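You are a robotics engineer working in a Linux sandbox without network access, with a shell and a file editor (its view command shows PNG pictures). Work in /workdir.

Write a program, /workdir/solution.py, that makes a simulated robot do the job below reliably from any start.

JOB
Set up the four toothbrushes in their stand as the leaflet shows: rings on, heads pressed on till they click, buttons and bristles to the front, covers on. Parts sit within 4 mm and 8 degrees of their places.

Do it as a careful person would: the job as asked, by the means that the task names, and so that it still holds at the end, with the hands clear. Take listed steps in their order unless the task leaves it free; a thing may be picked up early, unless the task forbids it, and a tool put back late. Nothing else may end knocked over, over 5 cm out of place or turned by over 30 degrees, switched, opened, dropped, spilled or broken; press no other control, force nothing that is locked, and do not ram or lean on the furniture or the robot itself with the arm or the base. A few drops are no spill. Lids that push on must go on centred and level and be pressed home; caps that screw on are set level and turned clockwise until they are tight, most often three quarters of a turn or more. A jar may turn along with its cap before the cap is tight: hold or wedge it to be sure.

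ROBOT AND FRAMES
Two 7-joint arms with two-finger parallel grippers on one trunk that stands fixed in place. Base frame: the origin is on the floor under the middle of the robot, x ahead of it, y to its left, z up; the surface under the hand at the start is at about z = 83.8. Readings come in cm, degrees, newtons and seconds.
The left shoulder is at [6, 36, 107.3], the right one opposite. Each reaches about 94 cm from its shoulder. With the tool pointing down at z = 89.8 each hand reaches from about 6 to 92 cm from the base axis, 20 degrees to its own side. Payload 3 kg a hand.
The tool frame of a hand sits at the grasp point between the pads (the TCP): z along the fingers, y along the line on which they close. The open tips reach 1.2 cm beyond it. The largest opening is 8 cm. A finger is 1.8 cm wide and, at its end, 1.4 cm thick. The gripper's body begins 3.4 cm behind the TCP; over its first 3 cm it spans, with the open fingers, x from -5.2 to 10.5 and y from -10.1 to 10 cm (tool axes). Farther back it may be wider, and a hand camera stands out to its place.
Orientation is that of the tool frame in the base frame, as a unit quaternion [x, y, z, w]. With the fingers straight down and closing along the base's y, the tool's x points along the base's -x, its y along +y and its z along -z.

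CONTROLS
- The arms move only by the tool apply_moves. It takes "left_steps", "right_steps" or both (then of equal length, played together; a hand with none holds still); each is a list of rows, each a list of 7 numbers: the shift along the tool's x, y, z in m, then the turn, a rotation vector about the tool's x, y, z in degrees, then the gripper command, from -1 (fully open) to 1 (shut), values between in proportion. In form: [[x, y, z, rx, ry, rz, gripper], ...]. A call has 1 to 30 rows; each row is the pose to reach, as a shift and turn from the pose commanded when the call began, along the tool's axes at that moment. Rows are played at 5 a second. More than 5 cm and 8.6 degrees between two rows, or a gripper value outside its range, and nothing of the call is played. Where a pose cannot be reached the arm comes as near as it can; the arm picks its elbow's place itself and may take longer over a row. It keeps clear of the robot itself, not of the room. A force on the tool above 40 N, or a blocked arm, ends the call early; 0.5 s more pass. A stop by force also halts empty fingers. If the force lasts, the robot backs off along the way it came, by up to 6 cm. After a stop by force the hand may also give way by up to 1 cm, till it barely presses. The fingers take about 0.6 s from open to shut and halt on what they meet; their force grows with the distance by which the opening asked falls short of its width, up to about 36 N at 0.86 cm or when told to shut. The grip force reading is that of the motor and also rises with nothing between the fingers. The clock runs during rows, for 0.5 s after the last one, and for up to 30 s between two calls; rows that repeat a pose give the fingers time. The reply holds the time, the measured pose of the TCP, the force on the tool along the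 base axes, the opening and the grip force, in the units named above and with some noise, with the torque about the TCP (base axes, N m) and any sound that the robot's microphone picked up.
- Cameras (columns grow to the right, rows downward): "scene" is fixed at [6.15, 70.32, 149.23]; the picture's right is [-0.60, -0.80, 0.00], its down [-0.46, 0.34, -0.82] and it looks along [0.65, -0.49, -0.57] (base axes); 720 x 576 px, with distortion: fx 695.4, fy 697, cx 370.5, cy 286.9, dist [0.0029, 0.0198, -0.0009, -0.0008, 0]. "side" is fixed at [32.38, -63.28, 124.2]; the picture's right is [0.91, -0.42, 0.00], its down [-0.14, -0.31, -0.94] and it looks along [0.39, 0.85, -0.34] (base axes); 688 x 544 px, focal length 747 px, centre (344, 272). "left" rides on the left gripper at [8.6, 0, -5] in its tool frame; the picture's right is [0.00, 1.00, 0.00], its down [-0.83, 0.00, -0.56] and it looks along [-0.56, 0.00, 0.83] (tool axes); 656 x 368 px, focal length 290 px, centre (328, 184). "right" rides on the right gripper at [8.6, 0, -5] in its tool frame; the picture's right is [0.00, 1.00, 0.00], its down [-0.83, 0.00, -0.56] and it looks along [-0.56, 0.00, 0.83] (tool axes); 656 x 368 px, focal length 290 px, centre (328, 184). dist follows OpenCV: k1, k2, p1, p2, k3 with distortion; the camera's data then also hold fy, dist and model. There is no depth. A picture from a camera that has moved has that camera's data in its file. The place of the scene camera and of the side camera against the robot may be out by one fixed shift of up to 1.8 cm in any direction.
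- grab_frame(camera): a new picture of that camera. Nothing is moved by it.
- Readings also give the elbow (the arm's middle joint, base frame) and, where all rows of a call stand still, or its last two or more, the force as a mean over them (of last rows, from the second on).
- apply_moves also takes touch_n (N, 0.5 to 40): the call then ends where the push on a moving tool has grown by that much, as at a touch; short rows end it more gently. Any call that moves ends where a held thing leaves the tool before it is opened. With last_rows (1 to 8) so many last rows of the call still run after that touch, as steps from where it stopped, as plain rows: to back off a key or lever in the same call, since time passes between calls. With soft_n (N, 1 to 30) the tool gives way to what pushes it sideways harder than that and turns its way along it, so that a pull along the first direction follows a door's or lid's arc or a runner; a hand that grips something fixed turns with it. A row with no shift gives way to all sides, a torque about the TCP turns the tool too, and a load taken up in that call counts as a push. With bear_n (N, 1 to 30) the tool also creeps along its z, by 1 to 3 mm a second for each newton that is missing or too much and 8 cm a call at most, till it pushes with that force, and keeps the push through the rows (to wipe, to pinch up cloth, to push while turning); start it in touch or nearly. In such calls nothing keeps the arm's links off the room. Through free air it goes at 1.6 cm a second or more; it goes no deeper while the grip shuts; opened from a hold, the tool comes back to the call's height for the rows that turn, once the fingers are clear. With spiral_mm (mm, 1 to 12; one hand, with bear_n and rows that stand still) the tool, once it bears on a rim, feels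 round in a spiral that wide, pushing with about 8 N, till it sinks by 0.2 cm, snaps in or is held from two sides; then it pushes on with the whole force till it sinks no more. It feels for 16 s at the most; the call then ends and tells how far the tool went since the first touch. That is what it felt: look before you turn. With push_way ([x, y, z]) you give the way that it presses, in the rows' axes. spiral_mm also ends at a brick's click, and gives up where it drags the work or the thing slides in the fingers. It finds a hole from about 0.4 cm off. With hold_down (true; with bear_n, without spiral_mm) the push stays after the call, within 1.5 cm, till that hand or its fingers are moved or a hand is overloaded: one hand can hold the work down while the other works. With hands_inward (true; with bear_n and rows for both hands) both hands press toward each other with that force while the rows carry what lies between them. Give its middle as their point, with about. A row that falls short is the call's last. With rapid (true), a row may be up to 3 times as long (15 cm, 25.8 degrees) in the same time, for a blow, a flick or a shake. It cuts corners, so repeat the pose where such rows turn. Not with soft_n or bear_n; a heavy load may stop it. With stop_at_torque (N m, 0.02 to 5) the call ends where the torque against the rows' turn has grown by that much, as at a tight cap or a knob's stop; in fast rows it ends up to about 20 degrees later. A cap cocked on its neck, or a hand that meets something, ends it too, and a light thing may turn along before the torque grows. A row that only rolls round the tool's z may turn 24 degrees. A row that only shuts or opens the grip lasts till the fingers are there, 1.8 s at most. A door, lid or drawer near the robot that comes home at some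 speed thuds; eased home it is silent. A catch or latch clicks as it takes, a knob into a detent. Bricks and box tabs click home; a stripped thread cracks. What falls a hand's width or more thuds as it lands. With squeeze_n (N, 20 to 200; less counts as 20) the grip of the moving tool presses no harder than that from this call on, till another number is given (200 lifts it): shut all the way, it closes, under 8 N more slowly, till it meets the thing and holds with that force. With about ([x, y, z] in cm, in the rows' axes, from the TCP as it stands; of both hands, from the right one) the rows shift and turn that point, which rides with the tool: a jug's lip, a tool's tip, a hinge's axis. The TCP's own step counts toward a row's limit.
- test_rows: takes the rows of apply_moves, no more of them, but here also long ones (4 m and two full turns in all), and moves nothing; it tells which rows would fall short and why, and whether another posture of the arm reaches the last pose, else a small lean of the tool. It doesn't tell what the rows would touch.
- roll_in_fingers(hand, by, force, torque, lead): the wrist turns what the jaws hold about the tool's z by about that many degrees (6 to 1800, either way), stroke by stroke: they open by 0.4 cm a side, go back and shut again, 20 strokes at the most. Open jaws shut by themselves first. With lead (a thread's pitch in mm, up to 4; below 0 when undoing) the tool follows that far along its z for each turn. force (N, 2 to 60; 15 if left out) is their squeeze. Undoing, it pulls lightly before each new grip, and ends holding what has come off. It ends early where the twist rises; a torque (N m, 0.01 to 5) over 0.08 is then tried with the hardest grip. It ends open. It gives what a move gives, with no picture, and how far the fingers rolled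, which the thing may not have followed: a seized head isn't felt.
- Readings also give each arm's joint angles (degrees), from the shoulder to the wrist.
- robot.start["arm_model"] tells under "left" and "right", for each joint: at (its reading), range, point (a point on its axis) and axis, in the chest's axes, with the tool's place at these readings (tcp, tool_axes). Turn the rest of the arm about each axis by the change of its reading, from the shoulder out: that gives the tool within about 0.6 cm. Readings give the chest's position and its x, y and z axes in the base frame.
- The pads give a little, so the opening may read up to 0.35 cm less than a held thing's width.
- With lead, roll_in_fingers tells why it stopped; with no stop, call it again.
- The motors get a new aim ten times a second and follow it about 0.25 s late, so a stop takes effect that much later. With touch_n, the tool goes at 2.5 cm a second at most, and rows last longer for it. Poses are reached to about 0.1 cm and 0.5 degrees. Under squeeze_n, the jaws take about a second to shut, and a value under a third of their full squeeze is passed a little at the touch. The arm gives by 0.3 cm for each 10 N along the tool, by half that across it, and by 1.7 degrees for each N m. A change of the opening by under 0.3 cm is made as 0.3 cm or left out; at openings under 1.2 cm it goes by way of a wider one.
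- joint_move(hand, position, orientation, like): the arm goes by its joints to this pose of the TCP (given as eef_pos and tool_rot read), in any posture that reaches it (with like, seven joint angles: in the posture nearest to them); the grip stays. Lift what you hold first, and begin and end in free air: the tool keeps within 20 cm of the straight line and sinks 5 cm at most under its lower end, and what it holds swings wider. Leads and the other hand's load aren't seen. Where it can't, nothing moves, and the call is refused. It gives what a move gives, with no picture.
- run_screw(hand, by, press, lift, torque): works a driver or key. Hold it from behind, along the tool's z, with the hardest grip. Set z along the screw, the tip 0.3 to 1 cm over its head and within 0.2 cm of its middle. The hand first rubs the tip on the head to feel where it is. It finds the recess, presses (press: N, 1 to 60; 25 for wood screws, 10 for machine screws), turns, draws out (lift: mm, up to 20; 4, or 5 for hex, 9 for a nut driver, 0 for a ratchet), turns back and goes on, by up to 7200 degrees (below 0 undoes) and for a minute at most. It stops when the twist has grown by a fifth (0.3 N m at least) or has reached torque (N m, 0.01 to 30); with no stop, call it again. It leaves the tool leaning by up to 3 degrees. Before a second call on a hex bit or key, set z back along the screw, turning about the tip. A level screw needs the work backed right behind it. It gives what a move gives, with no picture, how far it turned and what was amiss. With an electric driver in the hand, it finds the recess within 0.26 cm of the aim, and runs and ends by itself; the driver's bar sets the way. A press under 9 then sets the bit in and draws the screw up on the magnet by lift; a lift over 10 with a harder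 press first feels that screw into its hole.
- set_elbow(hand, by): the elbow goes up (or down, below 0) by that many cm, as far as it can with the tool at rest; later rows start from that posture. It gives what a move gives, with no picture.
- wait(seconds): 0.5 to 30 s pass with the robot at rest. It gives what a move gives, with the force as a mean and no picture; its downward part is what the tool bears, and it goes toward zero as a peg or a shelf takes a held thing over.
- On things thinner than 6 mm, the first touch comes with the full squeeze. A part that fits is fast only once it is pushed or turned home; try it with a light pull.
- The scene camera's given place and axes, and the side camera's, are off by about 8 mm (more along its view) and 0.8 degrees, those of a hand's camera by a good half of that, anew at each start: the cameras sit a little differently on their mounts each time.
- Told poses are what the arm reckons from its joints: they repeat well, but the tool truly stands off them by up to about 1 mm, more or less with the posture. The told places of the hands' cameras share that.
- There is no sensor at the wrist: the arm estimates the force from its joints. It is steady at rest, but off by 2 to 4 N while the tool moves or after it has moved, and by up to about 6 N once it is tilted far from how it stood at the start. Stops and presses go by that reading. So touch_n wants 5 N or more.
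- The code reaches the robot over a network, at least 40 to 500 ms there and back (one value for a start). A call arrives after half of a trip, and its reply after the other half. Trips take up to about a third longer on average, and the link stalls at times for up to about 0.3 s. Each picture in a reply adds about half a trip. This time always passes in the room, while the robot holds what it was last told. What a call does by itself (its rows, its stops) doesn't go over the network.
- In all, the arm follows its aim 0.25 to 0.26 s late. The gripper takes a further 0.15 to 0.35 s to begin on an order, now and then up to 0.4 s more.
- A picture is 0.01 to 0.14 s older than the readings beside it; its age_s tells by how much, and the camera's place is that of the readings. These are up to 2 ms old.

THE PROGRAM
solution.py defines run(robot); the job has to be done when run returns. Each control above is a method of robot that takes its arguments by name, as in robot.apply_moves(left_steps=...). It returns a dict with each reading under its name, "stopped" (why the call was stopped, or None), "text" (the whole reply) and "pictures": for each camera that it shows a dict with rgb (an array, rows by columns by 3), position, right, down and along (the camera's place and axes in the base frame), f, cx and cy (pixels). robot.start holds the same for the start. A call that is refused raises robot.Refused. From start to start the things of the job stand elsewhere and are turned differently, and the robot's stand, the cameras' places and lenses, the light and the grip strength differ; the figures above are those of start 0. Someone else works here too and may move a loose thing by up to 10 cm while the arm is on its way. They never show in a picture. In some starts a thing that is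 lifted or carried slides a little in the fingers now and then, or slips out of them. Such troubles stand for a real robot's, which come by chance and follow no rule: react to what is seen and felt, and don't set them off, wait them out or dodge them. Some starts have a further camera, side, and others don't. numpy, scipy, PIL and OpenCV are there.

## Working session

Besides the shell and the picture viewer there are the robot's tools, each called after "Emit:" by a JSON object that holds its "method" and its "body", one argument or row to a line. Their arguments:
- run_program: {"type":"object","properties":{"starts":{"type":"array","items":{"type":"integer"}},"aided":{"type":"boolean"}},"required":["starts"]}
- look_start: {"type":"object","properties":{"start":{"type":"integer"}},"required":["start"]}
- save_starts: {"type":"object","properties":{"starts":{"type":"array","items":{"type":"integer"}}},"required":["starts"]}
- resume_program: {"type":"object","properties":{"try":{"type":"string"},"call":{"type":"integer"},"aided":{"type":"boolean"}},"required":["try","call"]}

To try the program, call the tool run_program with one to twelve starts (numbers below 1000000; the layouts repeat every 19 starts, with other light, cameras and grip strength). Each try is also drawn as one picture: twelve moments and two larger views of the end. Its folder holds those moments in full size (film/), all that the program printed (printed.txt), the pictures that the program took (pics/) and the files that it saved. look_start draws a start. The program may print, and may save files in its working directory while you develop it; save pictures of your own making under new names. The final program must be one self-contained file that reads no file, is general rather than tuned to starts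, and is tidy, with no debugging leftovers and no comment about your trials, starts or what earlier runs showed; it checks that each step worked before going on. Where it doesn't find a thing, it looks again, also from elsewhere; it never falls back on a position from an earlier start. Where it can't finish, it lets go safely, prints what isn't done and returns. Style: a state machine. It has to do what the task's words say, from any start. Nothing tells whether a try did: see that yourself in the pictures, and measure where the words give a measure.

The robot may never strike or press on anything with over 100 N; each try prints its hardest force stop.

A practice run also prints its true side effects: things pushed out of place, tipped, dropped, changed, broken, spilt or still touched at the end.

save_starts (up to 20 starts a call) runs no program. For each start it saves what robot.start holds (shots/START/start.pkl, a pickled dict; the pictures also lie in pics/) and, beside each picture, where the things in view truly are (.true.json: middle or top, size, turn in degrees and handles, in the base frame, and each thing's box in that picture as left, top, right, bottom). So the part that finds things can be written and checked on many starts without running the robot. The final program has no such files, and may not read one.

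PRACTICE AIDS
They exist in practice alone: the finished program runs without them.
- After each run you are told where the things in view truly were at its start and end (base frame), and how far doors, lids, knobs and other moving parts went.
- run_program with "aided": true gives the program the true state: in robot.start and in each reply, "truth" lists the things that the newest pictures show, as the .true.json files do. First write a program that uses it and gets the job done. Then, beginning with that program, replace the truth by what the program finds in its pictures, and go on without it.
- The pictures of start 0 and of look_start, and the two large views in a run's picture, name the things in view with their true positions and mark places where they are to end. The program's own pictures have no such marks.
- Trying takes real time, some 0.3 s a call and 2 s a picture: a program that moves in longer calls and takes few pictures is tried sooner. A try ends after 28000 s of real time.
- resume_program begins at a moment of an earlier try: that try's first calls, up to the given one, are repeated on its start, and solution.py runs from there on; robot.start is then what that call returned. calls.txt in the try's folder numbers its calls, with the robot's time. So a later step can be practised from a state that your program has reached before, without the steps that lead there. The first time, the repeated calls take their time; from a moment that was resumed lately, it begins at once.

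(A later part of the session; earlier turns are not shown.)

```bash
cd /workdir && cat src/40_room.py
```

```text
# --------------------------------------------------------------------------- the room

KINDS = ("handle", "ring", "head", "cover")
SLOTS = range(len(HOLE_PLACES))
ROW_DISTANCE = 9.0
# kind in a tray's back row: radius and height of what it stands on, and of the peg in front of it
POSTS = {"handle": ((1.8, 2.0), (0.75, 1.2)), "head": ((0.25, 2.2), (0.95, 0.5))}


class Thing:
    """The stand or a part. `slot` is the number of the hole at which a part has been fitted."""

    def __init__(self, kind, colour, frame, slot=None):
        self.kind = kind
        self.colour = colour
        self.shape = shape_of(kind, colour)
        self.frame = frame
        self.slot = slot

    def __str__(self):
        return f"{self.colour} {self.kind}" if self.kind in ("handle", "ring") else self.kind

    @property
    def body(self):
        return self.shape, self.frame

    @property
    def place(self):
        return apply(self.frame, self.shape.core)


class Room:
    """What is known of the counter and the things on it. A part in a hand isn't among `parts`."""

    def __init__(self):
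        self.ground = Ground()
        self.backdrop = None
        self.stand = None
        self.parts = []
        self.posts = []
        self.colours = {"handle": HANDLE_COLOURS, "ring": RING_COLOURS,
                        "head": ("bristle",) * 4, "cover": ("blue",) * 4}

    def things(self):
        return [self.stand, *self.parts] if self.stand else list(self.parts)

    def bodies(self, *without):
        return [thing.body for thing in self.things() if thing not in without]

    def neighbours(self, thing):
        """The bodies that may hide a part of a thing."""
        return [other.body for other in self.things()
                if other is not thing and norm((other.place - thing.place)[:2]) < 16]

    def fitted(self, kind, slot):
        return next((part for part in self.parts if part.kind == kind and part.slot == slot), None)

    def loose(self, kind):
        return [part for part in self.parts if part.kind == kind and part.slot is None]

    def base(self, kind, slot):
        """The thing on which a part sits when it is fitted."""
        return self.stand if kind == "handle" else self.fitted("head" if kind == "cover" else "handle", slot)

    def seat(self, kind, slot):
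        base = self.base(kind, slot).frame
        if kind == "handle":
            return base @ pose((0, HOLE_PLACES[slot], HOLE_FLOOR))
        if kind == "ring":
            return base @ pose((0, 0, SHOULDER))
        to_front = wrap(yaw_of(self.stand.frame) - yaw_of(base))
        return base @ upright((0, 0, COLLAR) if kind == "head" else COVER_SEAT, to_front / 2)

    def open_steps(self):
        """(kind, slot) of all that is still to be fitted, in the leaflet's order."""
        return [(kind, slot) for kind in KINDS for slot in SLOTS if not self.fitted(kind, slot)]

    def shift_thing(self, thing, seen):
        """Takes a thing, with what is fitted to it, over the place where it was seen."""
        frame = levelled(seen, thing.shape.corners[:, 2].max())
        frame[2, 3] = thing.frame[2, 3]
        change, thing.frame = frame @ inverse(thing.frame), frame
        for part in self.parts:
            if part.slot is not None and self.base(part.kind, part.slot) is thing:
                self.shift_thing(part, change @ part.frame)

    def askew(self, part):
        return wrap(yaw_of(part.frame) - yaw_of(self.stand.frame))

    def askew_brush(self, slot):
        """How far a brush is turned from the front, taking its button and its bristles together."""
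        return np.mean([self.askew(part) for kind in ("handle", "head") if (part := self.fitted(kind, slot))])

    def take_off(self, parts):
        """Forgets fitted parts, and what was fitted to them."""
        self.parts = [part for part in self.parts if part not in parts]
        orphans = [part for part in self.parts if part.slot is not None and not self.base(part.kind, part.slot)]
        if orphans:
            self.take_off(orphans)

    def note_posts(self):
        """The trays' sockets and pegs hardly show; they lie in rows with the parts."""
        for kind, (under, ahead) in POSTS.items():
            feet = [part.frame[:3, 3] for part in self.loose(kind)
                    if part.frame[2, 3] > self.ground.height + 0.4 and not fallen(part.frame)]
            if len(feet) >= 3:
                row = np.median([bearing(b - a) % 180 for a, b in itertools.combinations(feet, 2)])
                self.posts = [post for post in self.posts if post[0] not in (post_shape(*under), post_shape(*ahead))]
                self.posts += [(post_shape(*under), pose(foot)) for foot in feet]
                self.posts += [(post_shape(*ahead), pose(foot + ROW_DISTANCE * heading(row + 90))) for foot in feet]


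class Obstacles:
    """All that a hand has to keep clear of, less the things `without` and the posts under them."""

    def __init__(self, room, *without):
        self.room = room
        posts = [(shape, frame) for shape, frame in room.posts
                 if all(norm((frame - thing.frame)[:3, 3]) > 0.8 for thing in without)]
        clouds = [apply(frame, shape.cloud) for shape, frame in room.bodies(*without) + posts]
        self.points = np.vstack(clouds + [np.zeros((0, 3))])
        self.top = self.points[:, 2].max(initial=room.ground.height)

    def from_walls(self, points):
        """Distances of the points from the leaflet and what stands beside and behind it."""
        if self.room.backdrop is None:
            return np.full(len(points), np.inf)
        (normal, offset), counter = self.room.backdrop, self.room.ground.height
        heights = np.where(points[:, 2] < counter + 12, np.minimum(points[:, 2], counter + 6), points[:, 2])
        return points[:, :2] @ normal[:2] + heights * normal[2] + offset

    def from_arm(self, arm, tool, gap):
        """Least distance from an arm with its tool at a pose; below 0 if it can't get there."""
        posture, hand, ground = Posture(arm.shoulder, tool), gripper_shape(round(gap, 1)), self.room.ground
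        if not posture.possible:
            return -1.0
        near, corners = self.points[norm(self.points - apply(tool, (0, 0, -5))) < 15], apply(tool, hand.corners)
        return min(hand.distance(apply(inverse(tool), near)), posture.distance(self.points[::12]) - 1,
                   self.from_walls(corners).min() - 1, ground.under(corners, 0.4) + 0.35,
                   ground.under(apply(tool, HAND_CORNERS), 2.5) - 0.4)

    def from_load(self, shape, frame):
        near = self.points[norm(self.points - apply(frame, shape.middle)) < 10]
        corners = apply(frame, shape.corners)
        return min(shape.distance(apply(inverse(frame), near)), self.from_walls(corners).min(),
                   self.room.ground.under(corners, 1.0) + 0.2)

    def in_passing(self, arm, tool):
        """The room that an arm would have with its tool at this pose. Its load may pass closer to things."""
        least = self.from_arm(arm, tool, arm.span)
        return min(least, 2 * self.from_load(arm.load.shape, tool @ arm.in_hand)) if arm.load else least


# --------------------------------------------------------------------------- routes

CLEARANCE = 1.3


def stations(first, second):
    """Poses from one to the other, near enough together to check the way by them."""
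    distance, angle = apart(first, second)
    return [between(first, second, share) for share in np.linspace(0, 1, int(distance / 1.2 + angle / 6) + 2)]


def cheapest_way(costs, first, last):
    """The numbers of the cells along the cheapest way over a map of costs."""
    number = np.arange(costs.size).reshape(costs.shape)
    links = ((number[:-1], number[1:], 1.0), (number[:, :-1], number[:, 1:], 1.0),
             (number[:-1, :-1], number[1:, 1:], 1.41), (number[:-1, 1:], number[1:, :-1], 1.41))
    heres, theres, lengths = np.hstack([[a.ravel(), b.ravel(), np.full(a.size, length)] for a, b, length in links])
    heres, theres = heres.astype(int), theres.astype(int)
    graph = coo_matrix((lengths * (costs.flat[heres] + costs.flat[theres]), (heres, theres)), (costs.size,) * 2)
    onward = csgraph.dijkstra(graph, directed=False, indices=last, return_predecessors=True)[1]
    way = [first]
    while way[-1] != last:
        way.append(onward[way[-1]])
    return way


class Route:
    """Finds poses by which a hand gets to `goal`."""

    def __init__(self, room, arm, goal):
        self.room = room
        self.arm = arm
        self.start, self.goal = arm.tool, goal
        self.obstacles = Obstacles(room)
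        self.ends = [(end[:3, 3], 0.7 * min(CLEARANCE, self.obstacles.in_passing(arm, end)) - 0.1)
                     for end in (self.start, goal)]

    def find(self):
        """The poses, or None if there is no way."""
        if apart(self.start, self.goal)[0] < 3 and self.passable([self.goal], 0.6):
            return [self.goal]
        low = [self.low_way()] if self.arm.load else []
        for ways, share in ((low, 0.55), (self.high_ways(), 0.85), (low, 0.3), (self.high_ways(), 0.3)):
            for path in ways:
                if self.passable(path, share):
                    return path
        return None

    def shortfall(self, tool, share=1.0):
        """How much is lacking at a pose of a share of the clearance. Less is asked near ends that have less."""
        asked = min(CLEARANCE, *(slack + 0.2 * norm(tool[:3, 3] - end) for end, slack in self.ends))
        return min(asked, share * asked) - self.obstacles.in_passing(self.arm, tool)

    def passable(self, path, share):
        poses = [tool for first, second in zip([self.start, *path], path) for tool in stations(first, second)[1:]]
        return all(self.shortfall(tool, share) < 0 for tool in np.random.default_rng(0).permutation(poses))

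    def high_ways(self):
        """Up, across and down. An empty hand crosses over everything."""
        arm, backs = self.arm, (0, 4.5, -4.5, 9, 14)
        lowest = max(self.start[2, 3], self.goal[2, 3], 0 if arm.load else self.obstacles.top + 3.5)
        ways = itertools.product((0, 0.8, 2, 5, 9, 13, 17), backs, backs, (False, True))
        for rise, *backs, unwind in sorted(ways, key=lambda way: way[0] + 0.4 * norm(way[1:3]) + 8 * way[3]):
            path = [pose([end[0, 3] - back, end[1, 3], lowest + rise], end[:3, :3])
                    for end, back in zip((self.start, self.goal), backs)]
            if unwind:
                middle = (path[0][:3, 3] + path[1][:3, 3]) / 2
                path.insert(1, tool_pose(middle, bearing(middle - arm.shoulder) - arm.sign * MIDDLE_ROLL))
            yield [*path, self.goal]

    def lane(self):
        """Points, seen from above, along a way over free ground and away from the counter's edge."""
        grid, ground, points = level_grid(1.0), self.room.ground, self.obstacles.points
        cells, size = grid.reshape(-1, 2), self.arm.load.shape.corners.max(0)
        ends = np.array([self.start[:2, 3], self.goal[:2, 3]])
        reach = norm(cells - self.arm.shoulder[:2]) - norm(ends - self.arm.shoulder[:2]).max()
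        walls = self.obstacles.from_walls(np.column_stack([cells, np.full(len(cells), ground.height)]))
        costs = (1 + 3 * ramp(cells[:, 0] - ground.edge, size[2] + 5, 0) + 20 * ramp(walls, 8, 4) + 20 * ramp(reach, 0, 3)
                 + 5 * ramp(KDTree(points[:, :2]).query(cells)[0], size[1] + 2.2, size[1] + 0.6)
                 + 8 * ramp(KDTree(points[points[:, 2] > ground.height + 5, :2]).query(cells)[0], 4.5, 2.0))
        way = cells[cheapest_way(costs.reshape(grid.shape[:2]), *norm(cells - ends[:, None]).argmin(1))]
        way = np.vstack([ends[0], way[1:-1], ends[1]])
        for _ in range(3):
            way[1:-1] = (way[:-2] + 2 * way[1:-1] + way[2:]) / 4
        return way

    def low_way(self):
        """Along the lane and as low as there is room, so that a load that slips has not far to fall."""
        lane = self.lane()
        run = np.cumsum([0, *norm(np.diff(lane, axis=0))])
        length = max(run[-1], apart(self.start, self.goal)[1] / 5, 2.0)
        shares, poses = np.linspace(0, 1, math.ceil(length) + 1), []
        for share in shares:
            tool = between(self.start, self.goal, share)
            if 0 < share < 1:
                tool[:2, 3] = [np.interp(share * run[-1], run, column) for column in lane.T]
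                tool[2, 3] -= self.room.ground.under(apply(tool @ self.arm.in_hand, self.arm.load.shape.corners), 1.0)
                while (lacking := self.shortfall(tool)) > 0.02 and tool[2, 3] < self.obstacles.top + 18:
                    tool[2, 3] += max(lacking / 2, 0.1)
            poses.append(tool)
        lows = np.array([tool[2, 3] for tool in poses])
        heights = (lows - 2.0 * np.maximum(np.abs(shares[:, None] - shares) * length - 1.05, 0)).max(1)
        return [*(raised(tool, height - tool[2, 3]) for tool, height in zip(poses, heights)), self.goal]


# --------------------------------------------------------------------------- choosing a grasp

@dataclasses.dataclass(frozen=True)
class Grip:
    """How a kind of part is held and fitted."""

    heights: tuple  # of the tool over the part's foot, at a pitch of 0, 15, and 30 or more
    width: float  # the opening on the part
    opening: float  # the opening before it is taken
    release: float  # the opening after it is let go
    lift: float  # how far it has to rise to come free of its tray
    entry: float  # how far above its seat it comes free
    hover: float  # how far above the grasp the hand looks at it
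    sides: tuple = (180,)  # bearings of the hand in its frame; 180 has the camera before its front
    spins: tuple = (0,)  # turns that leave it the same
    aside: float = 0.0  # how far before its seat it is looked at
    waist: float = 0.0  # where on its axis it is taken when it has fallen over
    swing: float = 90.0  # how far it then has to be tipped up

    def grasp(self, side, pitch):
        """The tool's pose in the part's frame."""
        return tool_pose((0, 0, np.interp(abs(pitch), (0, 15, 30), self.heights)), side, pitch)


GRIPS = {
    "handle": Grip((11.75, 11.94, 12.04), width=2.45, opening=4.4, release=3.4, lift=2.7, hover=6.0,
                   entry=STAND_HEIGHT - HOLE_FLOOR, sides=range(0, 360, 15), aside=1.2, waist=10.4),
    "ring": Grip((1.3, 1.49, 1.59), width=2.43, opening=3.8, release=3.4, lift=1.9, hover=4.5,
                 entry=SHAFT_TIP - SHOULDER, spins=range(0, 360, 15)),
    # A head's neck has eight sides. The fingers take it by two flats, where it can't turn.
    "head": Grip((4.6, 4.6, 4.6), width=0.7, opening=3.4, release=3.0, lift=2.9, hover=5.7,
                 entry=SHAFT_TIP - COLLAR, sides=tuple(np.arange(22.5, 360, 45)), waist=4.3),
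    "cover": Grip((2.2, 2.39, 2.49), width=2.23, opening=3.8, release=3.1, lift=1.5, hover=4.5, entry=2.25,
                  spins=(0, 90, 180, 270), waist=COVER_HEIGHT / 2, swing=74),
}
PITCHES = (0, 10, 20, 25, 30, 35, -10, -20)
FALLEN_PITCHES = (26, 22, 18, 12, 5, -30, -36, -42, -47)
RELAY_COST = 8.0


def footing(part):
    """The upright frame in which a part's grasp is given. A fallen part's has x towards its foot."""
    if not fallen(part.frame):
        return part.frame
    towards = part.frame[:3, 0] if part.frame[2, 2] < -0.75 else -part.frame[:3, 2]
    return upright(apply(part.frame, (0, 0, GRIPS[part.kind].waist)), bearing(towards))


@dataclasses.dataclass
class Move:
    """Taking a part with one arm to the pose `target`: its seat at `slot`, or the counter if `relay`."""

    arm: Arm
    part: Thing
    grasp: np.ndarray
    target: np.ndarray
    way: tuple
    cost: float
    slot: int = 0
    relay: bool = False
    twists: int = 0

    @property
    def grip(self):
        return GRIPS[self.part.kind]

    @property
    def step(self):
        return self.part.kind, self.slot

    def at_part(self, above):
        return raised(footing(self.part) @ self.grasp, above)

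    def at_target(self, above):
        """The tool's pose with the held part this far above its target."""
        return raised(self.target, above) @ inverse(self.arm.in_hand)

    def over_target(self):
        return self.at_target(0.8 + self.grip.entry * (not self.relay))

    def before_target(self):
        """Where the held part doesn't hide its seat, and shows against something else."""
        tool = self.over_target()
        return shifted(tool, heading(bearing(tool[:3, 1]) + 90) * self.grip.aside * (not self.relay))


def strain(arm, tool, hover):
    """What it costs an arm to have its tool at a pose and above it; infinite if it can't."""
    low, high = Posture(arm.shoulder, tool), Posture(arm.shoulder, raised(tool, hover))
    if not (low.possible and high.possible) or max(low.stretch + 0.6, high.stretch + 0.2) > LONGEST_STRETCH:
        return np.inf
    return (3 * ramp(high.stretch, 64, LONGEST_STRETCH) ** 2 + 5 * ramp(high.lean, 3, -3)
            + abs(low.roll) / 200 + 2 * ramp(abs(low.roll - MIDDLE_ROLL), ROLL_PLAY - 20, ROLL_PLAY))


class Planner:
    """Finds the easiest way to get a part from one pose to another. It shuns ways that have failed."""

    def __init__(self, room, arms, failed):
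        self.room = room
        self.arms = arms
        self.failed = failed
        self.known = {}

    def options(self, grip, frame, arm, side, pitch):
        """(cost, spin, tool pose) of the ways in which an arm reaches a part at this pose with this grasp."""
        key = (grip, frame.tobytes(), arm.side, side, pitch)
            tools = [(spin, frame @ grip.grasp(side + spin, pitch)) for spin in grip.spins]
            self.known[key] = self.ranked(arm, grip, tools)

    @staticmethod
    def ranked(arm, grip, tools):
        options = [(strain(arm, tool, grip.hover), spin, tool) for spin, tool in tools]
        return sorted((option for option in options if option[0] < np.inf), key=lambda option: option[0])

    @staticmethod
    def first_clear(options, obstacles, arm, grip, gap):
        """Cost and spin of the cheapest option with room for the hand; little room adds to the cost."""
        best = (np.inf, None)
        for cost, spin, tool in options:
            if cost < best[0]:
                room = min(obstacles.from_arm(arm, raised(tool, rise), gap) for rise in (0, 1.2, 2.5, grip.hover))
                if room > 0.12:
                    best = min(best, (cost + 1.5 * ramp(room, 0.8, 0.0), spin))
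        return best

    def direct(self, part, start, end):
        """The easiest move from the pose `start` to the pose `end` with one grasp, or None."""
        grip, obstacles, ways = GRIPS[part.kind], Obstacles(self.room, part), []
        for arm, side, pitch in itertools.product(self.arms, grip.sides, PITCHES):
            taking = self.options(grip, start, arm, side, pitch)
            putting = self.options(grip, end, arm, side, pitch) if taking else []
            if putting:
                way = (str(part), arm.side, side, pitch)
                cost = abs(pitch) / 20 + (pitch < 0) / 2 + 2 * (pitch > 30) + 3 * ramp(abs(wrap(side - 180)), 0, 60)
                cost += 3 * self.failed.count(way)
                ways.append((cost + taking[0][0] + putting[0][0], cost, arm, way, taking, putting))
        best = None
        for least, cost, arm, way, taking, putting in sorted(ways, key=lambda each: each[0]):
            if best and least >= best.cost:
                break
            take_cost, take_spin = self.first_clear(taking, obstacles, arm, grip, grip.opening)
            put_cost, put_spin = self.first_clear(putting, obstacles, arm, grip, grip.release)
            cost += take_cost + put_cost
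            if cost < (best.cost if best else np.inf):
                side, pitch = way[2:]
                best = Move(arm, part, grip.grasp(side + take_spin, pitch), spun(end, put_spin - take_spin), way, cost)
        return best

    def free_spots(self, part, near, count=16):
        """(cost, point) of places with room round them: near a point, but not near the counter's edge."""
        ground, obstacles, spots = self.room.ground, Obstacles(self.room, part), []
        cells = level_grid(1.0).reshape(-1, 2)
        points = np.column_stack([cells, ground.level(cells)])
        flat = ground.level(cells[:, None] + circle(2.2, count=8)[:, :2]) == points[:, 2:]
        usable = flat.all(1) & ((ground.bare[cell_of(cells)] > 2) | (points[:, 2] > ground.height))
        usable &= (KDTree(obstacles.points[:, :2]).query(cells)[0] > 3.2) & (obstacles.from_walls(points) > 5)
        risks = 4 * ramp(cells[:, 0] - ground.edge, part.shape.corners[:, 2].max() + 3, 2)
        for index in sorted(np.flatnonzero(usable), key=lambda index: risks[index] + norm(points[index] - near) / 5):
            if len(spots) < count and all(norm(points[index] - spot) > 3.5 for _, spot in spots):
                spots.append((risks[index], points[index]))
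        return spots

    def by_relay(self, part, seat):
        """A move that stands the part where a second one can take it to its seat, or None."""
        best, yaws = None, (180,) if part.kind == "ring" else range(90, 271, 30)
        between_arms = (seat[:3, 3] + np.mean([arm.shoulder for arm in self.arms], axis=0) + [60, 0, 0]) / 2
        for risk, point in self.free_spots(part, between_arms * [1, 1, 0] + UP * self.room.ground.height):
            for yaw in yaws:
                spot = upright(point, yaw)
                second = self.direct(part, spot, seat)
                first = second and self.direct(part, part.frame, spot)
                if first and (best is None or first.cost + second.cost + risk < best.cost):
                    best = dataclasses.replace(first, cost=first.cost + second.cost + risk, relay=True)
            if best and best.cost < 9:
                break
        return best

    def fallen_grasps(self, part):
        """(cost, arm, way, tool pose, pitch) of the grasps of a fallen part; the hand leans towards its top."""
        grip, obstacles, base = GRIPS[part.kind], Obstacles(self.room, part), footing(part)
        place = [*base[:2, 3], max(base[2, 3] + 0.85 * (part.kind == "cover") + 0.3, self.room.ground.level(base[:3, 3]) + 1.62)]
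        sides = grip.spins if part.frame[2, 2] < -0.75 else (0,)
        for arm, side, pitch in itertools.product(self.arms, sides, FALLEN_PITCHES):
            tool, way = tool_pose(place, yaw_of(base) + side + 180 * (pitch < 0), pitch), (str(part), arm.side, side, pitch)
            cost, _ = self.first_clear(self.ranked(arm, grip, [(0, tool)]), obstacles, arm, grip, grip.opening)
            if cost < np.inf:
                yield cost + 3 * self.failed.count(way), arm, way, tool, pitch

    def stand_up(self, part):
        """A move that tips a fallen part up onto a free spot, or None. One that is upside down takes two."""
        grip, obstacles, best = GRIPS[part.kind], Obstacles(self.room, part), None
        spots = self.free_spots(part, part.place)
        for cost, arm, way, tool, pitch in sorted(self.fallen_grasps(part), key=lambda grasp: grasp[0]):
            in_hand = inverse(tool) @ part.frame
            tipped = tool_pose((0, 0, 0), 0, pitch - np.sign(pitch) * grip.swing) @ in_hand
            tipped = levelled(tipped) if grip.swing == 90 else tipped
            tipped[:3, 3] -= [*apply(tipped, part.shape.middle)[:2], apply(tipped, part.shape.corners)[:, 2].min()]
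            for risk, point in spots:
                least = cost + risk + norm(point - part.place) / 10
                if best is None or least < best.cost:
                    tools = [(yaw, upright(point, yaw) @ tipped @ inverse(in_hand)) for yaw in range(0, 360, 20)]
                    more, yaw = self.first_clear(self.ranked(arm, grip, tools), obstacles, arm, grip, grip.opening)
                    if least + more < (best.cost if best else np.inf):
                        best = Move(arm, part, inverse(footing(part)) @ tool, upright(point, yaw) @ tipped, way,
                                    least + more, relay=True)
        return best

    def next_move(self, kind, slots):
        """Shares the loose parts out among the slots and gives the hardest of the moves, or None."""
        parts, moves = self.room.loose(kind), {}
        costs = np.full((len(parts), len(slots)), 1000.0)
        for (row, part), (column, slot) in itertools.product(enumerate(parts), enumerate(slots)):
            if part.colour == self.room.colours[kind][slot]:
                move = None if fallen(part.frame) else self.direct(part, part.frame, self.room.seat(kind, slot))
                costs[row, column] = move.cost if move else 2 * RELAY_COST
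                moves[row, column] = move
        pairs = [pair for pair in zip(*linear_sum_assignment(costs)) if pair in moves]
        for row, column in sorted(pairs, key=lambda pair: -costs[pair]):
            part, seat = parts[row], self.room.seat(kind, slots[column])
            move = moves[row, column] or (self.stand_up(part) if fallen(part.frame) else self.by_relay(part, seat))
            if move:
                return dataclasses.replace(move, slot=slots[column])
        return None

    def onward(self, move, to_seat):
        """How a move goes on with the part as it is held now: to its seat or to the counter. Or None."""
        arm, grip, obstacles = move.arm, move.grip, Obstacles(self.room)
        spots = self.free_spots(move.part, (arm.tool @ arm.in_hand)[:3, 3])
        ends = itertools.chain([(self.room.seat(*move.step), grip.spins, False)] * to_seat,
                               ((pose(point), range(0, 360, 15), True) for _, point in spots))
        for end, spins, relay in ends:
            options = self.ranked(arm, grip, [(spin, spun(end, spin) @ inverse(arm.in_hand)) for spin in spins])
            spin = self.first_clear(options, obstacles, arm, grip, grip.release)[1]
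            if spin is not None:
                return dataclasses.replace(move, target=spun(end, spin), relay=relay)
        return None
```

```bash
cd /workdir && cat src/45_stock.py src/50_job.py
```

```text
# --------------------------------------------------------------------------- keeping track

LEAST_SUPPORT = 0.3


def find_stand_again(room, views):
    """Looks for the stand, which may have been moved with what is in it. Returns whether it shows."""
    guesses, riders = [], []
    if room.stand:
        guesses.append(room.stand.frame)
        riders = [(part.shape, inverse(room.stand.frame) @ part.frame) for part in room.parts if part.slot is not None]
    feet = [(HOLE_PLACES[part.slot], frame) for part in room.parts if part.kind == "handle" and part.slot is not None
            for frame in find_standing("handle", part.colour, 1, views, room.ground, [])]
    for (y, frame), (other_y, other) in itertools.combinations_with_replacement(feet, 2):
        yaw = yaw_of(frame) if y == other_y else bearing((other - frame)[:3, 3] / (other_y - y)) - 90
        guesses.append(upright([*frame[:2, 3], room.ground.height], yaw) @ pose((0, -y, 0)))
    frame = find_stand(views, room.ground.height, guesses, lambda guess: [(shape, guess @ on) for shape, on in riders])
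    if frame is None:
        return False
    if room.stand:
        room.shift_thing(room.stand, frame)
    else:
        room.stand = Thing("stand", "white", upright([*frame[:2, 3], room.ground.height], yaw_of(frame)))
        for kind, names, table in zip(KINDS, (HANDLE_COLOURS, RING_COLOURS), read_labels(frame, views)):
            order = linear_sum_assignment(-table - 0.3 * np.eye(len(SLOTS)))[1]
            room.colours[kind] = tuple(names[index] for index in order)
    return True


def lacking(room):
    """How many parts of each kind and colour are not accounted for."""
    wanted = collections.Counter((kind, colour) for kind in KINDS for colour in room.colours[kind])
    return wanted - collections.Counter((part.kind, part.colour) for part in room.parts)


def take_stock(room, views):
    """Finds the stand and the loose parts afresh. Returns the names of what doesn't show."""
    room.ground.map_out(views)
    room.parts = [part for part in room.parts if part.slot is not None]
    missing = [] if find_stand_again(room, views) else ["stand"]
    for find, kinds in ((find_standing, KINDS), (find_lying, ("handle", "head"))):
        for (kind, colour), count in lacking(room).items():
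            if kind in kinds:
                frames = find(kind, colour, count, views, room.ground, room.bodies())
                room.parts += [Thing(kind, colour, frame) for frame in frames]
    room.note_posts()
    return missing + [str(Thing(kind, colour, None)) for kind, colour in lacking(room).elements()]


def borne_out(found, thing):
    return min(found.support, found.support_of(thing.shape.pieces[0].colour)) > LEAST_SUPPORT


def yaw_doubt(thing, frame, view, usual):
    """A standing handle's turn shows only from the side that has the button, a ring's not at all."""
    aside = abs(bearing(apply(inverse(frame), view.eye))) > 55 and not fallen(frame)
    return 0.2 if thing.kind == "ring" or thing.kind == "handle" and aside else usual


def sight_loose(room, part, view):
    """The pose of a loose part from close by; None if it isn't there."""
    give = (0.15, 1.5) if fallen(part.frame) else ()
    others, doubt_at = room.neighbours(part), resting(part.shape, 0.5, yaw_doubt(part, part.frame, view, 8), *give)
    found = fit(part.shape, part.frame, [view], doubt_at(part.frame), others, reach=0.5)
    if found.support < (0.55 if part.kind == "handle" else 0.7):
        yaws = (0,) if fallen(part.frame) or part.kind == "handle" else LOOKS[part.kind][2]
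        again = locate(part.shape, turned_round(part.shape, part.frame, yaws), [view], others, doubt_at)
        found = max(found, again, key=lambda each: each.support)
    return found.frame if borne_out(found, part) else None


def sight_fitted(room, thing, view, loose=1.0):
    """The fit of the stand or of a part in it, which is within about `loose` times the usual doubt."""
    if thing.kind == "stand":
        doubt = resting(thing.shape, 0.3 * loose, 2 * loose, lift=0.08, lean=0.1)
    else:
        yaw = yaw_doubt(thing, thing.frame, view, 5 * loose)
        doubt = resting(thing.shape, 0.25 * loose, yaw, lift=0.08 * loose, lean=0.5 * loose)
    return fit(thing.shape, thing.frame, [view], doubt(thing.frame), room.neighbours(thing), reach=0.45 * loose)


def in_place(room, part, view):
    """Whether a fitted part shows at its seat. A cover speaks for the head that it hides."""
    shown = part.kind == "head" and room.fitted("cover", part.slot) or part
    return borne_out(sight_fitted(room, shown, view, loose=1.4), shown)


def seek_front(part, view):
    """The pose of a part turned to where its button or bristles show best, or else out of sight."""
    frames = np.array([spun(part.frame, angle) for angle in range(0, 360, 4)])
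    return frames[agreement(part.shape, frames, [view]).argmax()]


def sight_held(room, arm, view, slid=False):
    """The fit of the part in a hand. If it has `slid`, it may hang far lower and askew."""
    view = View(view.picture, view.camera, view.tool, view.gap)
    shape, frame = arm.held_body()
    about = tool_pose(view.tool[:3, 3], bearing(view.tool[:3, 1]) - 90)
    flat_sided = arm.load.kind in ("head", "cover") and not slid
    doubt = Doubt(about, (0.12, 0.06, 0.1), (0.8, 1.0, 0.2 if flat_sided else yaw_doubt(arm.load, frame, view, 3)))
    found = fit(shape, frame, [view], doubt, room.bodies(), reach=0.3)
    if slid or found.support < 0.5:
        spare = shape.corners[:, 2].max() - inverse(arm.in_hand)[2, 3] + FINGER_TIP
        guesses = [frame @ pose((0, 0, -drop)) for drop in np.arange(0, spare, 0.5)]
        loosely = Doubt(about, (0.3, 0.06, 0.3), (2.0, 3.0, 4 * doubt.sizes[5]))
        rough = locate(shape, guesses, [view], room.bodies(), lambda guess: loosely)
        found = max(found, fit(shape, rough.frame, [view], doubt, room.bodies(), reach=0.3),
                    key=lambda each: each.support)
    return found


# --------------------------------------------------------------------------- the job

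SAFE_HEIGHT = 25.0
PARKING = (61.0, 52.0, 27.0)
# For each round of looking and each hand: x, y, azimuth and pitch of its viewpoints.
VIEWPOINTS = (
    {"left": ((63, 62, -20, 0), (64, 52, 10, 0), (66, 42, -45, 0), (67, 30, 0, -25), (66, 18, 45, 0), (66, 8, 0, 15)),
     "right": ((63, -40, 20, 0), (64, -30, -10, 0), (66, -20, 45, 0), (66, -14, 0, -22), (66, -4, -45, 0),
               (66, 2, 0, 15))},
    {"left": ((68, 66, 0, 12), (70, 52, 30, 5), (60, 40, 0, -15), (72, 32, -30, 8), (72, 20, 25, 8), (62, 10, -20, -10)),
     "right": ((68, -44, 0, 12), (70, -32, -30, 5), (60, -22, 0, -15), (72, -14, 30, 8), (68, -2, -25, 10),
               (60, 2, 20, -10))},
)
MOST_SETBACKS = 30
MOST_TRIES = 6


class Job:
    """The state machine. Each state is a method that returns the next state, or None at the end.

    survey, inspect > choose > approach > grasp > carry > align > fit_... or put_down > let_go
    > verify (> twist > verify) > choose ... > inspect. A Setback in any of them leads to recover.
    """

    def __init__(self, robot):
        readings = dict(robot.start)
        self.robot = robot
        self.arms = [Arm(robot, side, readings) for side in ("left", "right")]
        self.room = Room()
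        self.move = None
        self.way_out = None
        self.surveyed = False
        self.inspected = True
        self.setbacks = 0
        self.tries = collections.Counter()
        self.failed_ways = []
        self.flaws = {}

    def run(self):
        state = self.choose
        while state and self.setbacks <= MOST_SETBACKS:
            try:
                state = state()
            except (Setback, self.robot.Refused) as setback:
                print(f"Setback: {setback}.")
                self.setbacks += 1
                self.surveyed = self.inspected = False
                if self.move:
                    self.tries[self.move.step] += 1
                    self.failed_ways.append(self.move.way)
                state = self.recover
        self.finish()

    # ---- getting about

    def travel(self, arm, goal):
        path = Route(self.room, arm, goal).find()
        if path is None:
            raise Setback(f"there is no clear way for the {arm.side} hand")
        arm.follow(path)

    def park(self, arm):
        goal = tool_pose([PARKING[0], PARKING[1] * arm.sign, self.room.ground.height + PARKING[2]], 0, -12)
        if arm.twisted() and arm.tool[2, 3] > Obstacles(self.room).top + 3:
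            arm.untwist(pose([PARKING[0] - 5, arm.tool[1, 3] / 2 + goal[1, 3] / 2, goal[2, 3] + 4], goal[:3, :3]))
        if apart(arm.tool, goal)[0] > 2:
            self.travel(arm, goal)
        if arm.twisted():
            arm.untwist(goal)

    def make_way_for(self, arm):
        for other in self.arms:
            if other is not arm or arm.twisted():
                self.park(other)

    def withdraw(self):
        """Lifts the working hand from between things, if that is where it is."""
        way_out, self.way_out = self.way_out, None
        if way_out is not None:
            self.move.arm.follow([way_out])

    def lift_clear(self, arm, least):
        """Lifts a hand straight up, by `least` and then till it has room, as far as the arm reaches."""
        obstacles, goal = Obstacles(self.room), arm.tool
        for rise in np.arange(0.4, 9, 0.4):
            done = rise > least and obstacles.in_passing(arm, goal) > CLEARANCE
            if done or not Posture(arm.shoulder, raised(arm.tool, rise)).possible:
                break
            goal = raised(arm.tool, rise)
        arm.follow([goal])

    def look_from(self, arm, tools):
        """Views from those of the poses that the hand can get to."""
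        self.make_way_for(arm)
        arm.aim_opening(8)
        for tool in tools:
            path = Route(self.room, arm, tool).find()
            if path:
                arm.follow(path)
                yield arm.look()

    def front_views(self):
        """Views of the whole stand from before it, each from another side."""
        stand, choices = self.room.stand.frame, []
        for arm, aside, distance in itertools.product(self.arms, (0, -25, 25, -50, 50), (8, 12)):
            azimuth = yaw_of(stand) + 180 + aside
            tool = tool_pose(stand[:3, 3] + UP * (SAFE_HEIGHT + 1) - distance * heading(azimuth), azimuth, 22)
            choices.append((strain(arm, tool, 0) + abs(aside) / 25 - distance / 8, aside, arm, tool))
        used = set()
        for cost, aside, arm, tool in sorted(choices, key=lambda choice: choice[0]):
            if cost < np.inf and aside not in used:
                used.add(aside)
                yield from self.look_from(arm, [tool])

    # ---- states: looking and planning

    def survey(self):
        """Finds the stand and all loose parts; the first time it also calibrates the cameras."""
        room, views, missing = self.room, [], []
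        for viewpoints in VIEWPOINTS:
            for arm in self.arms:
                views += self.look_from(arm, [tool_pose((x, y, room.ground.height + SAFE_HEIGHT), azimuth, pitch)
                                              for x, y, azimuth, pitch in viewpoints[arm.side]])
                if not arm.calibrated:
                    points = calibrate([view for view in views if view.camera is arm.camera])
                    if points is not None:
                        arm.calibrated = True
                        room.ground.add_points(points)
            missing = take_stock(room, views)
            if not missing and all(arm.calibrated for arm in self.arms):
                break
        if "stand" in missing:
            raise Setback("the stand doesn't show")
        if missing:
            print("Not found so far:", ", ".join(missing))
        if room.backdrop is None:
            farthest = max(thing.place[0] for thing in room.things())
            room.backdrop = find_backdrop(triangulate(views), room.ground.height, farthest)
        self.surveyed = True
        return self.choose if self.inspected else self.inspect

    def inspect(self):
        """Makes sure that all that has been fitted is still in its place."""
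        room = self.room
        unseen = [part for part in room.parts if part.slot is not None]
        for view in itertools.islice(self.front_views(), 3 if unseen else 0):
            found = sight_fitted(room, room.stand, view, loose=2)
            if found.support < LEAST_SUPPORT:
                raise Setback("the stand is no longer where it was")
            room.shift_thing(room.stand, found.frame)
            unseen = [part for part in unseen if not in_place(room, part, view)]
            if not unseen:
                break
        if unseen:
            unseen = [part for part in unseen if part.kind != "head" or not room.fitted("cover", part.slot)]
            room.take_off(unseen)
            raise Setback(f"not in place: {', '.join(map(str, unseen))}")
        self.inspected = True
        return self.choose

    def choose(self):
        begun, self.move = self.move and self.move.relay and self.move.step, None
        if not self.surveyed:
            return self.survey
        hopeless = {slot for (_, slot), count in self.tries.items() if count >= MOST_TRIES}
        steps = [(kind, slot) for kind, slot in self.room.open_steps() if slot not in hopeless]
        if not steps:
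            return None if self.inspected else self.inspect
        kind = steps[0][0]
        slots = [begun[1]] if begun in steps else [slot for each, slot in steps if each == kind]
        self.move = Planner(self.room, self.arms, self.failed_ways).next_move(kind, slots)
        if self.move is None:
            self.tries.update({(kind, slot): MOST_TRIES / 2 for slot in slots})
            raise Setback(f"no {kind} that is still needed was found within reach")
        return self.approach

    # ---- states: taking a part to its place

    def approach(self):
        """Brings the hand over the part and looks at it from close by."""
        move, arm, part = self.move, self.move.arm, self.move.part
        self.make_way_for(arm)
        arm.aim_opening(move.grip.opening)
        for _ in range(3):
            self.travel(arm, move.at_part(move.grip.hover))
            frame = sight_loose(self.room, part, arm.look())
            if frame is None:
                raise Setback(f"the {part} is no longer where it was")
            part.frame = frame
            if np.all(np.less(apart(arm.tool, move.at_part(move.grip.hover)), (0.8, 10))):
                return self.grasp
        raise Setback(f"the {part} doesn't show clearly")

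    def grasp(self):
        move, arm, part = self.move, self.move.arm, self.move.part
        goal = move.at_part(0)
        arm.follow([move.at_part(move.grip.hover)])
        self.way_out = arm.tool
        if not arm.lower_to(goal, 6, 0.3):
            raise Setback(f"the fingers met something on their way down to the {part}")
        in_hand = inverse(raised(goal, arm.tool[2, 3] - goal[2, 3])) @ part.frame
        arm.shut()
        if abs(arm.gap - move.grip.width) > 0.25:
            raise Setback(f"the fingers didn't close on the {part} as they should")
        self.room.parts.remove(part)
        arm.load, arm.in_hand, self.way_out = part, in_hand, None
        arm.follow([raised(arm.tool, move.grip.lift)])
        return self.carry

    def carry(self):
        self.travel(self.move.arm, self.move.before_target())
        return self.align

    def align(self):
        """Looks at the held part and its seat together, and brings the one over the other."""
        move, arm, room = self.move, self.move.arm, self.room
        for _ in range(4):
            view = arm.look()
            held = sight_held(room, arm, view)
            if held.support > LEAST_SUPPORT:
                arm.in_hand = inverse(view.tool) @ held.frame
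            elif not fallen(move.part.frame):
                raise Setback(f"the {move.part} doesn't show in the fingers")
            if not move.relay:
                view.load = arm.held_body()
                self.sight_seat(view)
            if np.all(np.less(apart(view.tool @ arm.in_hand, move.before_target() @ arm.in_hand), (0.5, 5))):
                arm.follow([move.over_target()])
                self.way_out = move.at_target(move.grip.hover)
                return self.put_down if move.relay else getattr(self, "fit_" + move.part.kind)
            arm.follow([move.before_target()])
        raise Setback(f"the {move.part} can't be brought over its place")

    def sight_seat(self, view):
        move, room = self.move, self.room
        base, seat = room.base(*move.step), room.seat(*move.step)
        found = sight_fitted(room, base, view)
        if found.support < 0.5:
            found = max(found, sight_fitted(room, base, view, loose=3), key=lambda each: each.support)
        if found.support < LEAST_SUPPORT:
            raise Setback(f"the {base} is no longer where it was")
        seen = levelled(found.frame @ inverse(base.frame) @ seat, move.grip.entry)
        room.shift_thing(base, found.frame)
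        turned = wrap(yaw_of(room.seat(*move.step)) - yaw_of(move.target), 360 / len(move.grip.spins))
        move.target = upright(seen[:3, 3], yaw_of(move.target) + turned * (move.part.kind != "ring"))

    def lower(self, force, beyond, slack):
        """Lowers the held part till it meets something. Returns whether that is within `slack` of its target."""
        return self.move.arm.lower_to(self.move.at_target(-beyond), force, beyond + slack)

    def put_down(self):
        if not self.lower(5, 0.5, 0.5):
            raise Setback(f"the {self.move.part} met something above the counter")
        return self.let_go

    def fit_handle(self):
        if not self.lower(6, 0.4, 0.4):
            self.move.arm.bear_down(10, 3, spiral_mm=5)
        if self.move.arm.tool[2, 3] > self.move.at_target(0.4)[2, 3]:
            raise Setback(f"the {self.move.part} didn't go into its hole")
        return self.let_go

    def fit_ring(self):
        if not self.lower(6, 0.05, 0.45):
            raise Setback(f"the {self.move.part} didn't go over the collar")
        return self.let_go

    def fit_head(self):
        move, arm = self.move, self.move.arm
        if not self.lower(7, 0.0, 1.7):
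            raise Setback("the head didn't go onto its shaft")
        for force in (30, 36, 39):
            arm.feel_towards(move.at_target(-1.8), force, step=0.15)
            if "snap" in arm.readings["heard"]:
                return self.let_go
        self.flaws[move.step] = "didn't click"
        return self.let_go

    def fit_cover(self):
        if not self.lower(6, 0.05, 0.6):
            raise Setback("the cover didn't go over the bristles")
        return self.let_go

    def let_go(self):
        move, arm, part = self.move, self.move.arm, self.move.part
        tipped_up, part.frame = fallen(part.frame), move.target.copy()
        if not move.relay:
            part.frame[2, 3], part.slot = self.room.seat(*move.step)[2, 3], move.slot
        self.room.parts.append(part)
        self.inspected = self.inspected and move.relay
        self.surveyed = self.surveyed and not tipped_up
        arm.open_to(move.grip.opening if tipped_up else move.grip.release)
        self.withdraw()
        return self.choose if move.relay else self.verify

    def verify(self):
        """Looks whether the part is in its place and faces the front."""
        move, part, room = self.move, self.move.part, self.room
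        view = move.arm.look()
        found = sight_fitted(room, part, view)
        if part.kind == "handle" and found.support_of("button") < LEAST_SUPPORT:
            room.shift_thing(part, seek_front(part, view))
            found = sight_fitted(room, part, view)
        if not borne_out(found, part):
            raise Setback(f"the {part} doesn't show in its place")
        room.shift_thing(part, found.frame)
        if part.kind in ("handle", "head") and abs(room.askew(part)) > 4.5:
            if abs(room.askew_brush(move.slot)) > 1.5 and move.twists < 20:
                return self.twist
            if abs(room.askew(part)) > 8:
                self.flaws[move.step] = "doesn't face the front"
        return self.choose

    def twist(self):
        """Turns a brush in its hole towards the front, as far as the hand can in one stroke."""
        move, arm, room = self.move, self.move.arm, self.room
        handle, obstacles = room.fitted("handle", move.slot), Obstacles(room, move.part)
        move.twists += 1
        move.target[:2, 3] = move.part.frame[:2, 3]
        for share in (1.0, 0.6, 0.3):
            stroke = share * np.clip(-room.askew_brush(move.slot), -30, 30)
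            lead = wrap(yaw_of(move.part.frame) - yaw_of(move.target)) if move.part.kind == "head" else -stroke / 2
            first, last = spun(move.at_target(0), lead), spun(move.at_target(0), lead + stroke)
            if all(obstacles.from_arm(arm, raised(tool, rise), move.grip.release) > 0.1
                   for tool in (first, last) for rise in (0, move.grip.hover)):
                break
        arm.follow([raised(first, move.grip.hover)])
        self.way_out = arm.tool
        if not arm.lower_to(first, 6, 0.3):
            raise Setback(f"the fingers met something on their way down to the {move.part}")
        arm.shut()
        arm.follow([last])
        room.shift_thing(handle, spun(handle.frame, stroke))
        self.way_out = raised(last, move.grip.hover)
        arm.open_to(move.grip.release)
        self.withdraw()
        return self.verify

    # ---- states: getting over a setback

    def recover(self):
        """Gets the hand free. Everything is looked at again once it is empty."""
        if self.move:
            arm = self.move.arm
            if arm.load:
                return self.regain
            arm.open_to(max(arm.span, self.move.grip.release))
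            self.way_out = None
            self.lift_clear(arm, least=self.move.grip.hover / 2)
        return self.choose

    def regain(self):
        """Finds out how the part sits in the fingers now, and goes on with it or puts it down."""
        move, arm = self.move, self.move.arm
        found = sight_held(self.room, arm, arm.look(), slid=True)
        if found.support > LEAST_SUPPORT:
            arm.in_hand = inverse(arm.tool) @ found.frame
        elif self.tries[move.step] > 1:
            return self.leave_load
        self.way_out = None
        self.lift_clear(arm, least=0)
        to_seat = not move.relay and self.tries[move.step] % 3 != 0
        onward = Planner(self.room, self.arms, self.failed_ways).onward(move, to_seat)
        if onward is None or self.tries[move.step] > MOST_TRIES + 1:
            return self.leave_load
        self.move = onward
        return self.carry

    def leave_load(self):
        """Lowers the held part onto whatever is under it and lets go of it there."""
        arm = self.move.arm
        shape, frame = arm.held_body()
        height = apply(frame, shape.corners)[:, 2].min() - self.room.ground.height
        arm.feel_towards(raised(arm.tool, -height - 0.3), 5)
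        arm.open_to(self.move.grip.opening)
        return self.recover

    def finish(self):
        steps = [functools.partial(self.park, arm) for arm in self.arms]
        if self.move:
            steps[:0] = [self.leave_load, self.recover] if self.move.arm.load else [self.recover]
        for step in steps:
            try:
                step()
            except (Setback, self.robot.Refused) as setback:
                print(f"While clearing away: {setback}.")
        faults = {**self.flaws, **dict.fromkeys(self.room.open_steps(), "isn't fitted")}
        for (kind, slot), fault in faults.items():
            print(f"Not done: the {kind} of brush {slot + 1} from the left {fault}.")
        if not faults:
            print("All four brushes are set up.")


def run(robot):
    Job(robot).run()
```

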